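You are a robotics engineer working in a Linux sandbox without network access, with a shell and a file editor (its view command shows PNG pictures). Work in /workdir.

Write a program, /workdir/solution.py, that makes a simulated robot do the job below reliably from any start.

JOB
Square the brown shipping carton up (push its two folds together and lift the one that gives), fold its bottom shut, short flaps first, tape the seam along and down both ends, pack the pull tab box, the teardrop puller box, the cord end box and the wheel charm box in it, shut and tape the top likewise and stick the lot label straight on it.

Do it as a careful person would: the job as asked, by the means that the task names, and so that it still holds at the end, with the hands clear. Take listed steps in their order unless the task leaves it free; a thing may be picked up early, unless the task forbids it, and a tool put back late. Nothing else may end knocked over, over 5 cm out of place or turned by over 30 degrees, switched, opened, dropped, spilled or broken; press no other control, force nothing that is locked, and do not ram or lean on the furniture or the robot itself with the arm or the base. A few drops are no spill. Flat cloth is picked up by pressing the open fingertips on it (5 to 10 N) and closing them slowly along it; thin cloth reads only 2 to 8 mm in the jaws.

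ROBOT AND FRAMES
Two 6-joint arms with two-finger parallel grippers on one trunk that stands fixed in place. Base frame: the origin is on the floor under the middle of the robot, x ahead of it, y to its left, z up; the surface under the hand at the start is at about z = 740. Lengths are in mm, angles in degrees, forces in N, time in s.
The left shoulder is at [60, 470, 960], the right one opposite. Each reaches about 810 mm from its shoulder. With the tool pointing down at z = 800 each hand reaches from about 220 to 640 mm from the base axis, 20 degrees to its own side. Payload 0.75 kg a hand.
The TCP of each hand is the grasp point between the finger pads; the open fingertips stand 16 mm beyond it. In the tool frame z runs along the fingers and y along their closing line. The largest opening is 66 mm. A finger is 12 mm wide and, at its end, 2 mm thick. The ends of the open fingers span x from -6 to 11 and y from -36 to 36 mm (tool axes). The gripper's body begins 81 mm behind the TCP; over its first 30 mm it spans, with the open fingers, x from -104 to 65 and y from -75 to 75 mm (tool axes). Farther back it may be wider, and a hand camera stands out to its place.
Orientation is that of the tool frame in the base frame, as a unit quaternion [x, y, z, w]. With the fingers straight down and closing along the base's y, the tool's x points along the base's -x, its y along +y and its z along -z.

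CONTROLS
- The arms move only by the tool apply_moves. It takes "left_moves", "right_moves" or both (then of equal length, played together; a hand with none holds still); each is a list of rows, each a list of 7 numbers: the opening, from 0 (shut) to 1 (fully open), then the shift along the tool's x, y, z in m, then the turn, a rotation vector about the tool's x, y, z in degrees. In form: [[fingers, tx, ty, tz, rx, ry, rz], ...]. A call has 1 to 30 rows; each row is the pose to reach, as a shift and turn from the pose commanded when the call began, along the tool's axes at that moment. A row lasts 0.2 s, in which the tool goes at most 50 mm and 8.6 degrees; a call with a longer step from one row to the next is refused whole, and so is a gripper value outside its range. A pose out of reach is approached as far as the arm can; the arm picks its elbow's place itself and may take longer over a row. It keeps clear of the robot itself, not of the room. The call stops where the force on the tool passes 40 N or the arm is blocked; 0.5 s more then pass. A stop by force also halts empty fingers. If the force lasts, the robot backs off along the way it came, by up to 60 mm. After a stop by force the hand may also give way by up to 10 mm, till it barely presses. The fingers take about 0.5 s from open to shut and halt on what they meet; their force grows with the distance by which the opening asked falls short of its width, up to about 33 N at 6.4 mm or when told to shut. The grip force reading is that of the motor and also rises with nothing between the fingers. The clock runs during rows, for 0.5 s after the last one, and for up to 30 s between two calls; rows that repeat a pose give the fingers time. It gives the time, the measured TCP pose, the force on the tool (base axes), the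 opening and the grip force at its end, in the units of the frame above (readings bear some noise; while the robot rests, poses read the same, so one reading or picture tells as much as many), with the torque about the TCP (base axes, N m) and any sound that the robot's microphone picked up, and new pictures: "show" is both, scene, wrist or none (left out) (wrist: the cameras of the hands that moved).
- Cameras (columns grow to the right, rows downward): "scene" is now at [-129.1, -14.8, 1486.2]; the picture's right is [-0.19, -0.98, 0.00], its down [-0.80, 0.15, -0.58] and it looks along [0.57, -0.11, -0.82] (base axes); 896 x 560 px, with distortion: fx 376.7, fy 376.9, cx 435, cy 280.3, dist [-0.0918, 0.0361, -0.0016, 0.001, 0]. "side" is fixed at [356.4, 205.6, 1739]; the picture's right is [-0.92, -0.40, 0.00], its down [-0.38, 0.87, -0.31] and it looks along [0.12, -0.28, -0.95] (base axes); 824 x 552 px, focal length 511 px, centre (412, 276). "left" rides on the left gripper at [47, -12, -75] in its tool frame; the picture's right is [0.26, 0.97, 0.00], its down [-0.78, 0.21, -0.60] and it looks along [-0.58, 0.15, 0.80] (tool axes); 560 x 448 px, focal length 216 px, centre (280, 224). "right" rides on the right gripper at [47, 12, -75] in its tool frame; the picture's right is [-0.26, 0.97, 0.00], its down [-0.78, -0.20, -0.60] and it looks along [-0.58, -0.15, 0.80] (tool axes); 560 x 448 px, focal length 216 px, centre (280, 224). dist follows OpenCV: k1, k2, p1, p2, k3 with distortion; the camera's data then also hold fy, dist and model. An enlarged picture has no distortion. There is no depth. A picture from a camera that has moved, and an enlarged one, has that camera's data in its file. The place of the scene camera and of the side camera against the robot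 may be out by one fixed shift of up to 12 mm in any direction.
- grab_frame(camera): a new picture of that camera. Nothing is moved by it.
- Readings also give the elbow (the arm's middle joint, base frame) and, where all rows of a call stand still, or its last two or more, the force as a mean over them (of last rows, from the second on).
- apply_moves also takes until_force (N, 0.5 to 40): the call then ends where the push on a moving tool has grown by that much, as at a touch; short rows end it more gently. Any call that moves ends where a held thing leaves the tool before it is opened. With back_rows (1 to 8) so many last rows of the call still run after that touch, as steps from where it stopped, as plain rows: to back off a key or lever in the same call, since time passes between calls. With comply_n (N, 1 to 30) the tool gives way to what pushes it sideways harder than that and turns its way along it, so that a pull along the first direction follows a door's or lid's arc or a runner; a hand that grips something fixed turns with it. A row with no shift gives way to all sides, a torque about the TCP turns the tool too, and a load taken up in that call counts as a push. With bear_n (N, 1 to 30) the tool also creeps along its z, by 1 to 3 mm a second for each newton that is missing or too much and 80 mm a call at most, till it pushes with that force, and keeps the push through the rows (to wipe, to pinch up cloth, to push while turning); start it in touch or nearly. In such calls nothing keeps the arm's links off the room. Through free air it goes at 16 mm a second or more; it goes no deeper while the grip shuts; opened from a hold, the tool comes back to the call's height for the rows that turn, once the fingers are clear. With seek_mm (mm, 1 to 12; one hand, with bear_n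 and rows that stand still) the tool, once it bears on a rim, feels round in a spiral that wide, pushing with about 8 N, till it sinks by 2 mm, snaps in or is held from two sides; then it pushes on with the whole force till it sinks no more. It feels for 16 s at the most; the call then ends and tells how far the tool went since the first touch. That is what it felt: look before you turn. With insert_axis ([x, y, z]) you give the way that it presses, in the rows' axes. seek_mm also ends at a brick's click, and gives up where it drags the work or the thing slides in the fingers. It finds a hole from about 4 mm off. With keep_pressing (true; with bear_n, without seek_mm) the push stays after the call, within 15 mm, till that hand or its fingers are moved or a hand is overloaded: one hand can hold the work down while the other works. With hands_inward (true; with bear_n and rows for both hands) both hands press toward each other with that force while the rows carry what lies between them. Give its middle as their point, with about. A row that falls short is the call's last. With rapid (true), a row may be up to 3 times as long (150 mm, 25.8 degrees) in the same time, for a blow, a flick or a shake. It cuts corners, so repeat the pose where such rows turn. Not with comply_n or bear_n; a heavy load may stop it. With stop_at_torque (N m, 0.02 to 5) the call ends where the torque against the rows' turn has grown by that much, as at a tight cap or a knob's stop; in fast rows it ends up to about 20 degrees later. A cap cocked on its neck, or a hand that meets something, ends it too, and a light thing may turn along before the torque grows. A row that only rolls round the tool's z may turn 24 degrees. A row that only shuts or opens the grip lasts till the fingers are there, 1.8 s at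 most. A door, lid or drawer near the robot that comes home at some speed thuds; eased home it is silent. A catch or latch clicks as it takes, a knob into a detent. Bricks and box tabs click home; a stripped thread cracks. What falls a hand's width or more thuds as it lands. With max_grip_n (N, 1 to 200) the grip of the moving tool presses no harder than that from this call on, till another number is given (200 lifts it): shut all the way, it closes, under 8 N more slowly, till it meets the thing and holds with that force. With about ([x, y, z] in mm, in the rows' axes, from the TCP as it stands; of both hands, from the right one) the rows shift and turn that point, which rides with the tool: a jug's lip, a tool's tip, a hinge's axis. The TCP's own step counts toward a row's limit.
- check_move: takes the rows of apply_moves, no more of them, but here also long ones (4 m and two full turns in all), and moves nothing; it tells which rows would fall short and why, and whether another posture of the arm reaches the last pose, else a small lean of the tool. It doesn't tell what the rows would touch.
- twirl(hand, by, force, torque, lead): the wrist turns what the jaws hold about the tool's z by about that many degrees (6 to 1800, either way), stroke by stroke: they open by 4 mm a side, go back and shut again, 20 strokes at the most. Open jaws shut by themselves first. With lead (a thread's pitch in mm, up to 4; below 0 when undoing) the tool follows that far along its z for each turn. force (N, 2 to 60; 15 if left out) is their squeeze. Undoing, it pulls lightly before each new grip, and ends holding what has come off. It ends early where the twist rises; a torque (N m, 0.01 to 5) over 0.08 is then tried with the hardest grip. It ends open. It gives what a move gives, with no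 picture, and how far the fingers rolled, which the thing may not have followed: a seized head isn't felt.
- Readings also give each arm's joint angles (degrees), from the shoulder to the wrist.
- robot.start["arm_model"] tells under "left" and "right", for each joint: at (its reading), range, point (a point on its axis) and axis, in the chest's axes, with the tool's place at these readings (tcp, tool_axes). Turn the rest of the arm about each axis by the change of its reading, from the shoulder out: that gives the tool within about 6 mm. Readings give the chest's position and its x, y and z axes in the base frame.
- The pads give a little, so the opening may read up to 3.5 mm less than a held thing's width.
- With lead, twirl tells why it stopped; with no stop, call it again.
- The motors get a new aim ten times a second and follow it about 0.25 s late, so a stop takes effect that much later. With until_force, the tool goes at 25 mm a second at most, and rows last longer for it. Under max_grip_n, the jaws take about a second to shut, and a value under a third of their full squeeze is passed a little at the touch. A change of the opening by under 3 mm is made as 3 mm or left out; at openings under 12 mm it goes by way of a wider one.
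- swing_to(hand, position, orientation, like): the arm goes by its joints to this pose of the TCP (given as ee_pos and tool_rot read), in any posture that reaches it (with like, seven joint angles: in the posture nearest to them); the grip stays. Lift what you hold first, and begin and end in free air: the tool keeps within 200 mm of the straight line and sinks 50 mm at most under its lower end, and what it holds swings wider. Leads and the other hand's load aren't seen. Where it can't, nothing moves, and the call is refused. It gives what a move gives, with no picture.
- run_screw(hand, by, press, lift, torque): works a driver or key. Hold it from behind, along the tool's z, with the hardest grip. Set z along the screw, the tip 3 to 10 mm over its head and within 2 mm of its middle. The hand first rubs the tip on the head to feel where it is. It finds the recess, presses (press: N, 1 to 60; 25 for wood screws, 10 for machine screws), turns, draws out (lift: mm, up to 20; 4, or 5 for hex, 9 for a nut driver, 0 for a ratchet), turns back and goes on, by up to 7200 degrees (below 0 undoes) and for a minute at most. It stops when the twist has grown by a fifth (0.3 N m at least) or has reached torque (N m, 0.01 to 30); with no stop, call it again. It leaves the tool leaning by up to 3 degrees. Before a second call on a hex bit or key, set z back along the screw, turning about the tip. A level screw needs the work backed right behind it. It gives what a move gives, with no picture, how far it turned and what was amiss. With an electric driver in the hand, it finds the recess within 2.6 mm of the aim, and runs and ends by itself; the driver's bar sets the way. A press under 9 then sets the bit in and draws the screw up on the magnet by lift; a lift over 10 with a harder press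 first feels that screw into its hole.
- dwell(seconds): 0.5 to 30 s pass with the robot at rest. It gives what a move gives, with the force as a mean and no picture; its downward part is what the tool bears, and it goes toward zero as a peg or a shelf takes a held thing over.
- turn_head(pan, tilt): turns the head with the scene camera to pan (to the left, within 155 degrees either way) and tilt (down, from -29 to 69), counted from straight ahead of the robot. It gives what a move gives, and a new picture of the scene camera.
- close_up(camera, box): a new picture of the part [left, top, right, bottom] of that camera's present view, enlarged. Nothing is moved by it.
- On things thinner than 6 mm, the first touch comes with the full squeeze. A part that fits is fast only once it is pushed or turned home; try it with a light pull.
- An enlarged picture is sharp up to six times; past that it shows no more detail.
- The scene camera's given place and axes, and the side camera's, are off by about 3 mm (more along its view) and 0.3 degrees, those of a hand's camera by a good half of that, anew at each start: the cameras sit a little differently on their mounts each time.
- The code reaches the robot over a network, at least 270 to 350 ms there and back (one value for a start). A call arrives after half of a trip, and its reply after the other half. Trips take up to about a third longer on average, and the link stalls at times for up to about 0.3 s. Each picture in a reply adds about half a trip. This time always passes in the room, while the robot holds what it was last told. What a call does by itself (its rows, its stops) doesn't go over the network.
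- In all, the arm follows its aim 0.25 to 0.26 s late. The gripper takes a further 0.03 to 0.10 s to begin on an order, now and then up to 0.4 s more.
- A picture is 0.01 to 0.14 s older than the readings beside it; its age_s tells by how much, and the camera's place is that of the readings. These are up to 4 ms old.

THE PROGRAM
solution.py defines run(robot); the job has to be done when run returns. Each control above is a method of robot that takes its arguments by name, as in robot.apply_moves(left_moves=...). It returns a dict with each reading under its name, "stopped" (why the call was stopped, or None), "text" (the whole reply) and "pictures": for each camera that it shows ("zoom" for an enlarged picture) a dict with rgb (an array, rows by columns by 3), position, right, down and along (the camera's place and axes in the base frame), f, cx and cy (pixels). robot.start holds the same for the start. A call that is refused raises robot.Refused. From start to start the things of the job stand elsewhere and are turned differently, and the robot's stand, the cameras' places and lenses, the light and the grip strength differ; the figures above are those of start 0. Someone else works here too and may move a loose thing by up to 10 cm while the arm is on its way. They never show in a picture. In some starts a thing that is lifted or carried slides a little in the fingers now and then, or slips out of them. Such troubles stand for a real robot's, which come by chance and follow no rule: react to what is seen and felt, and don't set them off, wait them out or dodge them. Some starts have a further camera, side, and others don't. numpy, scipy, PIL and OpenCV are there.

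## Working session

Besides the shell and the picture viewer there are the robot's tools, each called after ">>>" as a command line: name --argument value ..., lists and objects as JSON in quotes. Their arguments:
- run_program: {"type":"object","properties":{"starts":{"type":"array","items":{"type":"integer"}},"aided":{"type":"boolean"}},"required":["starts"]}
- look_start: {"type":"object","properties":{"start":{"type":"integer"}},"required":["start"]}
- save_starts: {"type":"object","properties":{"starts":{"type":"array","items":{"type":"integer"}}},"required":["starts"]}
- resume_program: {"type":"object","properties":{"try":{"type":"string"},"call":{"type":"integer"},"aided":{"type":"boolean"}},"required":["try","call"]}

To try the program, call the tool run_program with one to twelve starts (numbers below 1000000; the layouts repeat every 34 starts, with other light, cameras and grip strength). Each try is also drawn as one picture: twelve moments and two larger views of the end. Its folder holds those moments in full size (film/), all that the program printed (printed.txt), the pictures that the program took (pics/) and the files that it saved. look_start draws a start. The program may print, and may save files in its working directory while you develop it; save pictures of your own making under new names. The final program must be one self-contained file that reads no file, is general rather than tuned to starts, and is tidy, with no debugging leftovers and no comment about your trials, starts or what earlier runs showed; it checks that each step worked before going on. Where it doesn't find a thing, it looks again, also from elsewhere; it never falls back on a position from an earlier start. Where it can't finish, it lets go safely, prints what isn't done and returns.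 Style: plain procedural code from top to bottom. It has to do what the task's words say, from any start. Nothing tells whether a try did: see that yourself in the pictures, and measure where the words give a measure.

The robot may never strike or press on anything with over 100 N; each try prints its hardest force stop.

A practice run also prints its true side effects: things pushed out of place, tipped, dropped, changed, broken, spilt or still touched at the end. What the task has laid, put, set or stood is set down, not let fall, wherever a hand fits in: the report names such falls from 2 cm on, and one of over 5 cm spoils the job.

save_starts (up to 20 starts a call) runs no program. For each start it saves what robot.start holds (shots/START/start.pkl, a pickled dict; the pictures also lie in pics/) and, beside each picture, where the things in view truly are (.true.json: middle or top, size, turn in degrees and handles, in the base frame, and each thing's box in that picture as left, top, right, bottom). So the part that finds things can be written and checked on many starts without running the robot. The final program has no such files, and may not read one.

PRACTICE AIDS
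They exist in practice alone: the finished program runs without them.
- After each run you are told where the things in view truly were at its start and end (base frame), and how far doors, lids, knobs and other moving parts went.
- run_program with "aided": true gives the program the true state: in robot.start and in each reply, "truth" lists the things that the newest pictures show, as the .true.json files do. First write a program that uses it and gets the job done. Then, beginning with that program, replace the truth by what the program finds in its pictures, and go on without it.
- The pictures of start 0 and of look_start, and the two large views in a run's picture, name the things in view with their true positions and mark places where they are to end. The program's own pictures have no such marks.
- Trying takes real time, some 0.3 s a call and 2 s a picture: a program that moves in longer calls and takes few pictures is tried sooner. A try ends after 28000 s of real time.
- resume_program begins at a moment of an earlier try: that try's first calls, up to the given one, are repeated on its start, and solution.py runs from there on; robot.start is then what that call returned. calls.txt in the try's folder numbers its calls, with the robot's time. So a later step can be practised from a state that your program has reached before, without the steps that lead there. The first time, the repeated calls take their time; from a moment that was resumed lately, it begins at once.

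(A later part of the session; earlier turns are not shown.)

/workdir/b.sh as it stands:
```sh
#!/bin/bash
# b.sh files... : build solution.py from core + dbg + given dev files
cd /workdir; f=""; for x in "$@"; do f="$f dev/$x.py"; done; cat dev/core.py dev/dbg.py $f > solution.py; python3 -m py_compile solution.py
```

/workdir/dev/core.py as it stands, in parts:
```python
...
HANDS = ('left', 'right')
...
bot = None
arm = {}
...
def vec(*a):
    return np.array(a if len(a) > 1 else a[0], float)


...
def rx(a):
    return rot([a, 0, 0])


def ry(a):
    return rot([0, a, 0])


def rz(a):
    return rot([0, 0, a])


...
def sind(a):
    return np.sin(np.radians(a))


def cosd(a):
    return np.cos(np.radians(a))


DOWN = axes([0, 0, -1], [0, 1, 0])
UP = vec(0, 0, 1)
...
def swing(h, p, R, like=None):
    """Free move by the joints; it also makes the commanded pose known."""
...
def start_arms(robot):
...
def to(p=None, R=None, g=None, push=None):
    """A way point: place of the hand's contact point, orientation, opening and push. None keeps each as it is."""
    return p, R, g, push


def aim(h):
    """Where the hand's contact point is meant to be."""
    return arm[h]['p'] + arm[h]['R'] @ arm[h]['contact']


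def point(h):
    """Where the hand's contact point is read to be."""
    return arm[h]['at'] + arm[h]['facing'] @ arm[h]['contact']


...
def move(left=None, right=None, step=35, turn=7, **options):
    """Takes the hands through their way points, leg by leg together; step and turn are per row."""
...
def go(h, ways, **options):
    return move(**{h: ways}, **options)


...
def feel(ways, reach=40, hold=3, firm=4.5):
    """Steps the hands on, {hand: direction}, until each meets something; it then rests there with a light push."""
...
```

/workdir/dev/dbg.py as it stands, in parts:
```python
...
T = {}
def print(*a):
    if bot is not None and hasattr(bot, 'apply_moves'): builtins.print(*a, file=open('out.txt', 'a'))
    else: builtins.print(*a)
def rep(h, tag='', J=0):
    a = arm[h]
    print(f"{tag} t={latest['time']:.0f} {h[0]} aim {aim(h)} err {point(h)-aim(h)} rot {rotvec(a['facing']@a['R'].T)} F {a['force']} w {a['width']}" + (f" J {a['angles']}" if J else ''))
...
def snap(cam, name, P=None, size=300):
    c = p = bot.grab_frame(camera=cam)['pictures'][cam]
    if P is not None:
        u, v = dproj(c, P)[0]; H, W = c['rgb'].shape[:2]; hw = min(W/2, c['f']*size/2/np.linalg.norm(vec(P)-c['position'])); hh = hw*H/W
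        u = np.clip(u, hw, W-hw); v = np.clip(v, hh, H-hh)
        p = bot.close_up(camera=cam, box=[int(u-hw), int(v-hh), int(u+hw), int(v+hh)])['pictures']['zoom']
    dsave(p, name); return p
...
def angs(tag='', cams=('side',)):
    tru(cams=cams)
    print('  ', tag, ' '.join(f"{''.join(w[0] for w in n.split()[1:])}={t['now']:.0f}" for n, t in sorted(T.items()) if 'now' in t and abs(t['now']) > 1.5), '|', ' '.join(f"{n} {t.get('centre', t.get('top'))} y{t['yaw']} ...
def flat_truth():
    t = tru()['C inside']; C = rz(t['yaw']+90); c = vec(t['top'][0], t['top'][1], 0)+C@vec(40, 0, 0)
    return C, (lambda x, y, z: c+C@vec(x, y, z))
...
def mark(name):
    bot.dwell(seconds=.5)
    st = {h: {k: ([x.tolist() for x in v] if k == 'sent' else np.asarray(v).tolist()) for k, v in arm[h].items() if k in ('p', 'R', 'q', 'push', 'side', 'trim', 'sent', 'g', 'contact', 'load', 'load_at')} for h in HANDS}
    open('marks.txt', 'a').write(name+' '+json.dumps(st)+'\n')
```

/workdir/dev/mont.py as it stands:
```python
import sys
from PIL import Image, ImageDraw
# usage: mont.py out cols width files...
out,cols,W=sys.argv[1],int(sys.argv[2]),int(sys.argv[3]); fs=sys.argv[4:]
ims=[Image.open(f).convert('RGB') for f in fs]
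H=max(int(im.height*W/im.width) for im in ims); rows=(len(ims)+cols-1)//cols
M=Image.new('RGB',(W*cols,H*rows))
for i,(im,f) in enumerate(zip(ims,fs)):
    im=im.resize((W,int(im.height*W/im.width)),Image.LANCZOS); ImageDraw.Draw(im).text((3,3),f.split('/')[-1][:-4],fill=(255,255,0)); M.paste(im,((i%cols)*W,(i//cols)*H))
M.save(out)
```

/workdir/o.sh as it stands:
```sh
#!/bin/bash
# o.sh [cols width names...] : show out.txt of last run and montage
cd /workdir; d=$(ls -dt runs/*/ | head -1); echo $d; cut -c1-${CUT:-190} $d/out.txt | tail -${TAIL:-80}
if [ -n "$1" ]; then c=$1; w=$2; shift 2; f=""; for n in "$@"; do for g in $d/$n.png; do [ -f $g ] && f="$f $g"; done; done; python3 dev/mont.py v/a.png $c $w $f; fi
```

>>> run_program --starts '[29]' --aided true

```text
start 29: the program ran to its end; ended at 86 s after 62 calls; force stops 0; side effects: cord end box is still touched; picture: runs/022_start29/film.png
truly, at the start (base frame, mm): pull tab box middle [355.0, 142.0, 757.0], turned -127.0 degrees; brown shipping carton inside top [474.0, -34.0, 818.0], turned -92.0 degrees; teardrop puller box middle [342.0, 263.0, 757.0], turned 54.0 degrees; cord end box middle [557.0, 146.0, 757.0], turned -133.0 degrees; wheel charm box middle [495.0, 263.0, 757.0], turned 129.0 degrees; lot label middle [654.0, 215.0, 815.0], turned -90.0 degrees; brown shipping carton left bottom flap middle [435.0, 2.0, 748.0], turned to 0.0 degrees (shut 90.0, open 0.0); brown shipping carton front bottom flap middle [430.0, -33.0, 742.0], turned to 0.0 degrees (shut 90.0, open 0.0); brown shipping carton back bottom flap middle [425.0, -182.0, 751.0], turned to 0.0 degrees (shut 90.0, open 0.0); brown shipping carton right bottom flap middle [428.0, -218.0, 744.0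], turned to -0.0 degrees (shut 90.0, open 0.0); brown shipping carton left wall middle [515.0, 0.0, 748.0], turned to 2.0 degrees (shut 90.0, open 0.0); brown shipping carton back wall middle [509.0, -185.0, 751.0], turned to 178.0 degrees (shut 90.0, open 0.0); brown shipping carton left top flap middle [595.0, -3.0, 748.0], turned to 0.0 degrees (shut 90.0, open 0.0); label feeder middle [680.0, 215.0, 777.0], turned -90.0 degrees; brown shipping carton front top flap middle [597.0, -38.0, 742.0], turned to 0.0 degrees (shut 90.0, open 0.0)
truly, at the end (base frame, mm): brown shipping carton middle [519.0, -33.0, 742.0], turned -92.0 degrees; pull tab box middle [355.0, 142.0, 757.0], turned -127.0 degrees; brown shipping carton inside top [479.0, -32.0, 819.0], turned -92.0 degrees; teardrop puller box middle [342.0, 263.0, 757.0], turned 54.0 degrees; cord end box middle [555.0, 148.0, 757.0], turned -134.0 degrees; wheel charm box middle [495.0, 263.0, 757.0], turned 129.0 degrees; lot label middle [654.0, 215.0, 815.0], turned -90.0 degrees; brown shipping carton left wall middle [520.0, 2.0, 748.0], turned to 2.0 degrees (shut 90.0, open 0.0); brown shipping carton left bottom flap middle [440.0, 5.0, 748.0], turned to 0.3 degrees (shut 90.0, open 0.0); brown shipping carton left top flap middle [600.0, -1.0, 748.0], turned to 0.0 degrees (shut 90.0, open 0.0); brown shipping carton front bottom flap middle [435.0, -30.0, 742.0], turned to -0.0 degrees (shut 90.0, open 0.0); brown shipping carton front top flap middle [603.0, -37.0, 742.0], turned to 0.0 degrees (shut 90.0, open 0.0); brown shipping carton right wall middle [511.0, -218.0, 744.0], turned to 2.0 degrees (shut 90.0, open 0.0); brown shipping carton right top flap middle [591.0, -221.0, 744.0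], turned to -0.0 degrees (shut 90.0, open 0.0); brown shipping carton back wall middle [513.0, -183.0, 751.0], turned to 178.0 degrees (shut 90.0, open 0.0); brown shipping carton right bottom flap middle [432.0, -215.0, 744.0], turned to -0.0 degrees (shut 90.0, open 0.0)
truly, parts that move: brown shipping carton left bottom flap turns from 90 (shut) to 0 (open) degrees: 0 at the start, 0 to 0.4 on the way, 0.3 at the end; brown shipping carton front bottom flap turns from 90 (shut) to 0 (open) degrees: 0 at the start, -0.1 to 0 on the way, -0 at the end; brown shipping carton back bottom flap turns from 90 (shut) to 0 (open) degrees: 0 at the start, 0 to 0.1 on the way, 0.1 at the end; brown shipping carton right bottom flap turns from 90 (shut) to 0 (open) degrees: -0 at the start, -0 to -0 on the way, -0 at the end; brown shipping carton left wall turns from 90 (shut) to 0 (open) degrees: 2 at the start, 2 to 13.4 on the way, 2 at the end; brown shipping carton back wall turns from 90 (shut) to 0 (open) degrees: 178 at the start, 166.6 to 178 on the way, 178 at the end; brown shipping carton left top flap turns from 90 (shut) to 0 (open) degrees: 0 at the start, 0 to 0 on the way, 0 at the end; brown shipping carton front top flap turns from 90 (shut) to 0 (open) degrees: 0 at the start, 0 to 0 on the way, 0 at the end
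```

```bash
cd /workdir; TAIL=24 ./o.sh 2 500 s50 s85
```

```text
runs/022_start29/
{'left': np.float64(740.2664940512668), 'right': np.float64(737.7860108944502)}
 t=17 l aim [383.7 -40.9 747.3] err [0.  0.2 0.6] rot [-0.1  0.2 -0.2] F [-7.3 17.   4.6] w 65.9
 t=19 l aim [401.7 -41.5 747.3] err [-1.1 -0.6  1.1] rot [ 0.1 -0.  -0.3] F [-9.5 19.4  4.6] w 65.9
    bw=178 lw=2 | C inside [479.0, -34.0, 818.0] y-93.0 tNone
   lag left 4.6 [402.4 -44.5 743.8] [-3.2  4.3  3.9]
   lag left 12.0 [403.5 -45.7 743.3] [-9.8 17.2 11.3]
 t=23 l aim [401.7 -41.5 743.3] err [ 1.5 -3.9 -0.1] rot [-1.4  0.7  0.9] F [-0.6  3.5  6.5] w 65.0
height 2.932595757593049
    bw=167 lw=13 | C [519.0, -34.0, 742.0] y-92.0 t0 C inside [480.0, -33.0, 819.0] y-92.0 tNone
   rel bw=178 lw=2 | C [519.0, -34.0, 742.0] y-92.0 t0 C inside [480.0, -33.0, 818.0] y-92.0 tNone
   rel bw=178 lw=2 | C [519.0, -33.0, 742.0] y-92.0 t0 C inside [479.0, -32.0, 819.0] y-92.0 tNone
   lag left 19.4 [531.8  87.4 766.4] [-5.7  1.9 13.3]
    bw=178 lw=2 | C [519.0, -33.0, 742.0] y-92.0 t0 C inside [479.0, -32.0, 819.0] y-92.0 tNone
 t=49 r aim [ 510.3 -283.2  750.7] err [0.7 0.3 0.1] rot [-0.1 -0.1  0. ] F [-9.5 -3.6  4.2] w 65.9
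50 t=52 r aim [ 512.2 -227.8  837.7] err [-0.4  1.1  2.8] rot [ 0.1 -0.  -0.1] F [ 1.2 -0.3 -6.5] w 65.9
    bw=178 lw=2 | C [519.0, -33.0, 742.0] y-92.0 t0 C inside [479.0, -32.0, 819.0] y-92.0 tNone
   rel bw=178 lw=2 | C [519.0, -33.0, 742.0] y-92.0 t0 C inside [479.0, -32.0, 819.0] y-92.0 tNone
   5s bw=178 lw=2 | C [519.0, -33.0, 742.0] y-92.0 t0 C inside [479.0, -32.0, 819.0] y-92.0 tNone
    bw=178 lw=2 | C [519.0, -33.0, 742.0] y-92.0 t0 C inside [479.0, -32.0, 819.0] y-92.0 tNone
 t=68 r aim [ 510.3 -283.2  750.7] err [ 1.3 -0.6  0.7] rot [-0.1 -0.3 -0.1] F [-9.7 -3.4  4.8] w 65.9
85 t=72 r aim [ 514.6 -158.7  852. ] err [1.7 0.2 2.1] rot [ 0.3 -0.2 -0.2] F [-9.2 -4.3  3.1] w 65.9
    bw=178 lw=2 | C [519.0, -33.0, 742.0] y-92.0 t0 C inside [479.0, -32.0, 819.0] y-92.0 tNone
   rel bw=178 lw=2 | C [519.0, -33.0, 742.0] y-92.0 t0 C inside [479.0, -32.0, 819.0] y-92.0 tNone
   5s bw=178 lw=2 | C [519.0, -33.0, 742.0] y-92.0 t0 C inside [479.0, -32.0, 819.0] y-92.0 tNone
```

View /workdir/v/a.png

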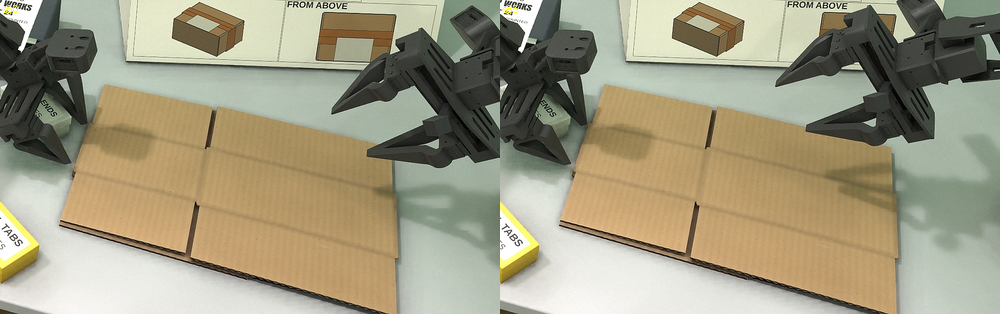

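```bash
cd /workdir; cat > dev/e7.py <<'E'
def wall_now():
    angs()
    return T['C left wall']['now'] if 'C left wall' in T else T['C right wall']['now'] if 'C right wall' in T else 180-T['C back wall']['now']
def hook(W,f,dz,out=0,x=-30):
    K=vec(0,-110-150*cosd(f)-4*sind(f),744+150*sind(f)-4*cosd(f)+dz)
    e=np.interp(f,[2,25],[4,14]); a=max(f,54)
    return W(*(K+e*vec(0,cosd(a),-sind(a))+out*vec(0,-sind(a),-cosd(a))+[x,0,0]))
def run(robot):
    start_arms(robot)
    swing('left',[300,300,1000],DOWN); swing('right',[300,-400,1000],DOWN)
    C,W=flat_truth()
    RL=C@ry(-45)@rz(-90)@DOWN; RR=C@rx(30)@DOWN
    arm['left']['contact']=vec(2.5,2*np.sign(-RL[2,1]),16); arm['right']['contact']=vec(2.5,-33,16)
    y=-22
    move([to(W(-142,y,820),RL,0),to(W(-142,y,770))],[to(W(-30,-275,820),RR),to(W(-30,-275,770))]); rep('left',J=1); rep('right')
    move(to(W(-142,y,755)),to(W(-30,-275,755)),step=5); rep('left'); rep('right')
    feel({'left':-UP,'right':-UP},hold=2); z={h:point(h)[2] for h in HANDS}; print(z)
    lift=6.5
    for k in range(4):
        go('left',[to(W(-142,y,z['left']+lift+6),push=[0,0,0]),to(W(-142,y,z['left']+lift+6)),to(W(-132,y,z['left']+lift))],step=4); rep('left')
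        go('left',to(W(-114,y,z['left']+lift)),step=3); rep('left'); angs()
        snap('left',f'l0{k}',point('left'),60)
        go('left',to(aim('left')+C@vec(3,0,-4)),step=2); rep('left')
        feel({'left':-UP},hold=5); rep('left')
        h=point('left')[2]-z['left']; print('height',h)
        snap('left',f'l1{k}',point('left'),60)
        C,W=flat_truth()
        if 2<h<7: break
        lift+=-3 if h>7 else 1
        go('left',to(aim('left')+[0,0,10],push=[0,0,0]))
    go('left',to(push=[0,0,-9])); dz=z['right']-740
    mark('lip')
    go('right',to(hook(W,2,dz,-1),push=C@vec(-.5,1.5,0)),step=3)
    f=2
    for top in (50,70,90,110,130,150):
        go('right',[to(hook(W,a,dz),push=C@vec(0,1,0)) for a in np.arange(f+3,top+3,5)],step=10); rep('right',top); wall_now()
        if top in(90,150): snap('scene',f's{top}',W(0,-40,790),600)
        low=max(top-70,2)
        go('right',[to(hook(W,a,dz),push=[0,0,0]) for a in np.arange(top,low-1,-4)],step=10); f=low
        print('rest',wall_now())
    bot.dwell(seconds=10); wall_now()
    snap('scene','s0',W(0,-40,790),600)
    mark('over')
E
./b.sh e7
```

```text
(no output)
```

>>> run_program --starts '[29]' --aided true

```text
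start 29: the program ran to its end; ended at 129 s after 63 calls; force stops 1, the hardest at 40 N; side effects: lot carton front bottom is still touched; picture: runs/023_start29/film.png
truly, at the start (base frame, mm): pull tab box middle [355.0, 142.0, 757.0], turned -127.0 degrees; brown shipping carton inside top [474.0, -34.0, 818.0], turned -92.0 degrees; teardrop puller box middle [342.0, 263.0, 757.0], turned 54.0 degrees; cord end box middle [557.0, 146.0, 757.0], turned -133.0 degrees; wheel charm box middle [495.0, 263.0, 757.0], turned 129.0 degrees; lot label middle [654.0, 215.0, 815.0], turned -90.0 degrees; brown shipping carton left bottom flap middle [435.0, 2.0, 748.0], turned to 0.0 degrees (shut 90.0, open 0.0); brown shipping carton front bottom flap middle [430.0, -33.0, 742.0], turned to 0.0 degrees (shut 90.0, open 0.0); brown shipping carton back bottom flap middle [425.0, -182.0, 751.0], turned to 0.0 degrees (shut 90.0, open 0.0); brown shipping carton right bottom flap middle [428.0, -218.0, 744.0], turned to -0.0 degrees (shut 90.0, open 0.0); brown shipping carton left wall middle [515.0, 0.0, 748.0], turned to 2.0 degrees (shut 90.0, open 0.0); brown shipping carton back wall middle [509.0, -185.0, 751.0], turned to 178.0 degrees (shut 90.0, open 0.0); brown shipping carton left top flap middle [595.0, -3.0, 748.0], turned to 0.0 degrees (shut 90.0, open 0.0); label feeder middle [680.0, 215.0, 777.0], turned -90.0 degrees; brown shipping carton front top flap middle [597.0, -38.0, 742.0], turned to 0.0 degrees (shut 90.0, open 0.0)
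truly, at the end (base frame, mm): brown shipping carton middle [529.0, -21.0, 742.0], turned -91.0 degrees; pull tab box middle [355.0, 142.0, 757.0], turned -127.0 degrees; brown shipping carton inside top [490.0, -20.0, 818.0], turned -91.0 degrees; teardrop puller box middle [342.0, 263.0, 757.0], turned 54.0 degrees; cord end box middle [561.0, 175.0, 757.0], turned -135.0 degrees; wheel charm box middle [495.0, 263.0, 757.0], turned 129.0 degrees; lot label middle [654.0, 215.0, 815.0], turned -90.0 degrees; brown shipping carton front bottom flap middle [445.0, -19.0, 742.0], turned to -0.0 degrees (shut 90.0, open 0.0); brown shipping carton right bottom flap middle [447.0, -131.0, 818.0], turned to -0.5 degrees (shut 90.0, open 0.0); brown shipping carton right wall middle [527.0, -132.0, 819.0], turned to 90.0 degrees (shut 90.0, open 0.0); brown shipping carton back wall middle [529.0, -20.0, 895.0], turned to 90.0 degrees (shut 90.0, open 0.0); brown shipping carton back bottom flap middle [445.0, -19.0, 895.0], turned to 1.3 degrees (shut 90.0, open 0.0); brown shipping carton right top flap middle [607.0, -134.0, 818.0], turned to -0.0 degrees (shut 90.0, open 0.0); brown shipping carton left bottom flap middle [452.0, 94.0, 819.0], turned to -1.2 degrees (shut 90.0, open 0.0); brown shipping carton back top flap middle [613.0, -22.0, 896.0], turned to -1.3 degrees (shut 90.0, open 0.0); brown shipping carton left wall middle [531.0, 91.0, 819.0], turned to 90.0 degrees (shut 90.0, open 0.0)
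truly, parts that move: brown shipping carton left bottom flap turns from 90 (shut) to 0 (open) degrees: 0 at the start, -1.7 to 0.1 on the way, -1.2 at the end; brown shipping carton front bottom flap turns from 90 (shut) to 0 (open) degrees: 0 at the start, -0.1 to 0.5 on the way, -0 at the end; brown shipping carton back bottom flap turns from 90 (shut) to 0 (open) degrees: 0 at the start, 0 to 1.4 on the way, 1.3 at the end; brown shipping carton right bottom flap turns from 90 (shut) to 0 (open) degrees: -0 at the start, -1.5 to -0 on the way, -0.5 at the end; brown shipping carton left wall turns from 90 (shut) to 0 (open) degrees: 2 at the start, 2 to 135 on the way, 90 at the end; brown shipping carton back wall turns from 90 (shut) to 0 (open) degrees: 178 at the start, 45 to 178 on the way, 90 at the end; brown shipping carton left top flap turns from 90 (shut) to 0 (open) degrees: 0 at the start, 0 to 0 on the way, 0 at the end; brown shipping carton front top flap turns from 90 (shut) to 0 (open) degrees: 0 at the start, 0 to 0.1 on the way, 0.1 at the end
```

```bash
cd /workdir; CUT=130 TAIL=42 ./o.sh 3 450 'l0?' 'l1?' s90 s150 s0
```

```text
runs/023_start29/
 t=10 r aim [ 474.4 -309.2  755. ] err [-1.7 -1.1 -0.6] rot [-0.1  0.2  0. ] F [-1.1 -1.1  4.3] w 65.9
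   lag left 1.2 [370.9 -54.1 748.2] [-5.2 14.5  5.1]
   lag right -0.2 [ 472.2 -310.3  747.3] [-2.1 -0.8  3.9]
   lag left 1.6 [371.  -53.7 740.6] [-5.  15.1  6.4]
   lag right -0.8 [ 472.9 -309.7  739.4] [-7.7 -1.7  4.7]
   lag left 8.3 [372.  -55.8 739.3] [-10.9  23.3  17.1]
   lag right 4.2 [ 474.5 -309.6  737.1] [-17.6  -5.3  15.8]
{'left': np.float64(739.2954835276832), 'right': np.float64(737.0865374231558)}
 t=17 l aim [381.3 -52.8 745.8] err [-0.6 -0.7  0.2] rot [-0.2  0.2  0.1] F [-6.1 15.9  5.9] w 0.0
 t=19 l aim [399.3 -53.4 745.8] err [-1.9 -1.5  0.6] rot [-0.1  0.4 -0.1] F [-5.7 16.   4.4] w 0.0
    bw=178 lw=2 | C inside [476.0, -34.0, 818.0] y-92.0 tNone
 t=22 l aim [402.3 -53.5 741.8] err [-1.6 -0.8  0.9] rot [ 0.   0.1 -0.2] F [-7.2 15.8  6.1] w 0.0
   lag left 8.5 [402.8 -57.9 742.3] [-7.1 15.6 10.2]
   lag left 16.3 [403.6 -61.1 742.1] [-7.4 15.2 14.3]
 t=25 l aim [402.3 -53.5 742.1] err [-0.3 -4.9  0.3] rot [-1.8  1.   0.5] F [  7.5 -17.3   5.6] w 0.0
height 3.1407136763961034
50 t=36 r aim [ 481.  -236.5  842.1] err [ 3.2 -2.2  0.6] rot [ 0.3 -0.2 -0.8] F [ 1.6 -1.7 -9.1] w 65.9
    bw=130 lw=50 | C [517.0, -34.0, 742.0] y-92.0 t0 C inside [476.0, -33.0, 819.0] y-92.0 tNone
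    bw=168 lw=12 | C [517.0, -34.0, 742.0] y-92.0 t0 C inside [477.0, -33.0, 818.0] y-92.0 tNone
rest 11.7
70 t=47 r aim [ 482.4 -195.5  867.5] err [ 1.8 -1.   1.2] rot [ 0.5 -0.3 -0.6] F [-11.1  -6.8  -1. ] w 65.9
    bw=111 lw=69 | C [516.0, -34.0, 742.0] y-92.0 t1 C inside [476.0, -32.0, 819.0] y-92.0 tNone
    bw=168 lw=12 | C [516.0, -34.0, 742.0] y-92.0 t0 C inside [477.0, -32.0, 819.0] y-92.0 tNone
rest 12.0
90 t=63 r aim [ 484.  -149.3  877.1] err [ 2.  -0.9  0. ] rot [ 0.4  0.1 -0.5] F [-11.7  -9.2  -1.3] w 65.9
    bw=91 lw=89 rw=89 | C [516.0, -34.0, 742.0] y-92.0 t0 C inside [477.0, -32.0, 818.0] y-92.0 tNone
    bw=149 lw=31 rw=31 | C [516.0, -33.0, 742.0] y-92.0 t0 C inside [477.0, -32.0, 819.0] y-92.0 tNone
rest 30.8
110 t=79 r aim [ 485.5 -107.1  871.7] err [ 0.9 -0.2  2.4] rot [ 0.5  0.4 -0.3] F [-12.4  -9.2  -0.4] w 65.9
    bw=74 rw=106 | C [516.0, -33.0, 742.0] y-92.0 t0 C inside [477.0, -32.0, 818.0] y-92.0 tNone
    bw=127 lw=53 rw=53 | C [516.0, -33.0, 742.0] y-92.0 t0 C inside [477.0, -32.0, 819.0] y-92.0 tNone
rest 52.6
130 t=94 r aim [487.  -64.8 850.7] err [-0.   2.8  3.1] rot [ 0.7  0.2 -0.4] F [-13.1 -11.    2.6] w 65.9
    bw=54 lw=126 rw=126 | C [516.0, -33.0, 742.0] y-92.0 t0 C inside [476.0, -32.0, 819.0] y-92.0 tNone
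    bw=111 lw=69 rw=69 | C [516.0, -33.0, 742.0] y-92.0 t0 C inside [476.0, -32.0, 819.0] y-92.0 tNone
rest 69.2
stopped: stopped in row 5 (right hand): the force on the tool passed its limit at 40 N (the readings are from after the stop); the
150 t=108 r aim [495.3 -35.7 839.9] err [0. 0. 0.] rot [0. 0. 0.] F [-6.  -5.   1.7] w 65.9
    btf=-2 bw=45 lw=135 rw=135 | C [524.0, -24.0, 742.0] y-90.0 t0 C inside [484.0, -24.0, 818.0] y-90.0 tNone
    bw=90 lw=90 rw=90 | C [529.0, -21.0, 742.0] y-91.0 t0 C inside [490.0, -20.0, 818.0] y-91.0 tNone
rest 90.0
    bw=90 lw=90 rw=90 | C [529.0, -21.0, 742.0] y-91.0 t0 C inside [490.0, -20.0, 818.0] y-91.0 tNone
```

View /workdir/v/a.png

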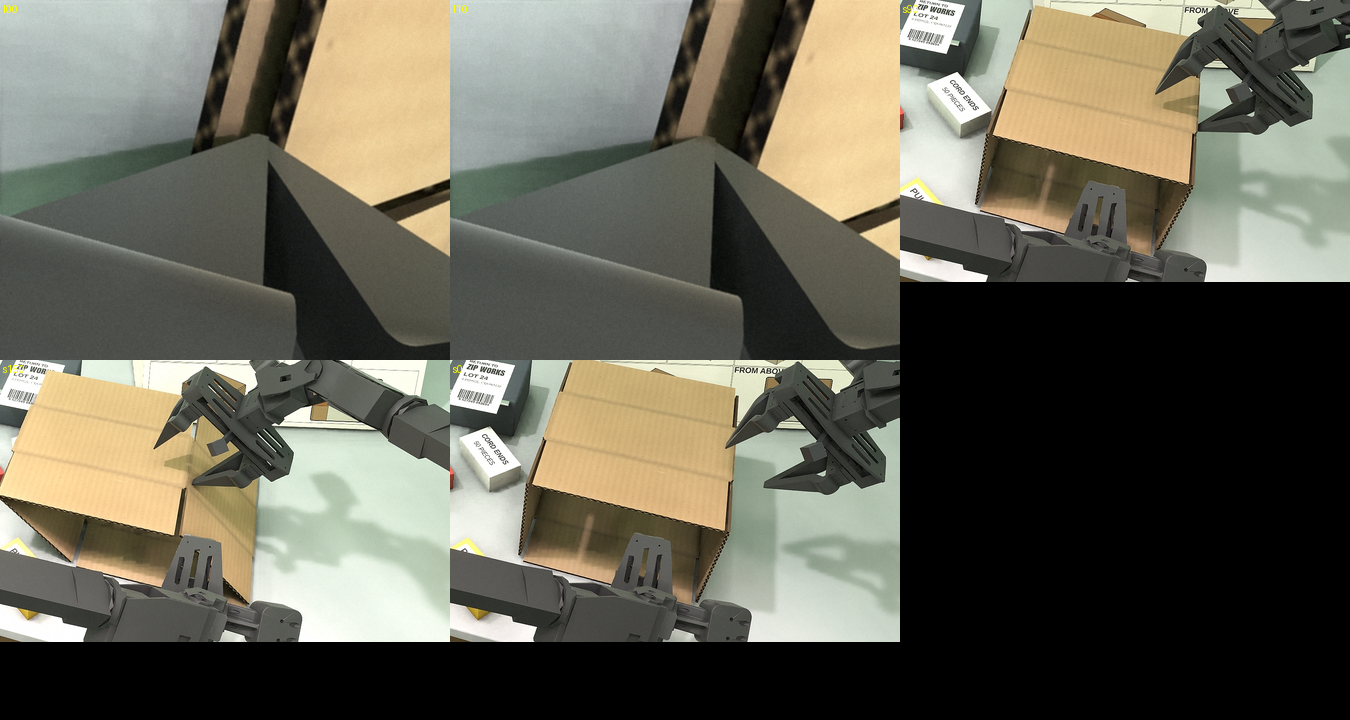

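```bash
cd /workdir && ls && cat b.sh o.sh
```

```text
__pycache__
b.sh
dev
o.sh
pics
runs
shots
solution.py
start0
v
#!/bin/bash
# b.sh files... : build solution.py from core + dbg + given dev files
cd /workdir; f=""; for x in "$@"; do f="$f dev/$x.py"; done; cat dev/core.py dev/dbg.py $f > solution.py; python3 -m py_compile solution.py
#!/bin/bash
# o.sh [cols width names...] : show out.txt of last run and montage
cd /workdir; d=$(ls -dt runs/*/ | head -1); echo $d; cut -c1-${CUT:-190} $d/out.txt | tail -${TAIL:-80}
if [ -n "$1" ]; then c=$1; w=$2; shift 2; f=""; for n in "$@"; do for g in $d/$n.png; do [ -f $g ] && f="$f $g"; done; done; python3 dev/mont.py v/a.png $c $w $f; fi
```

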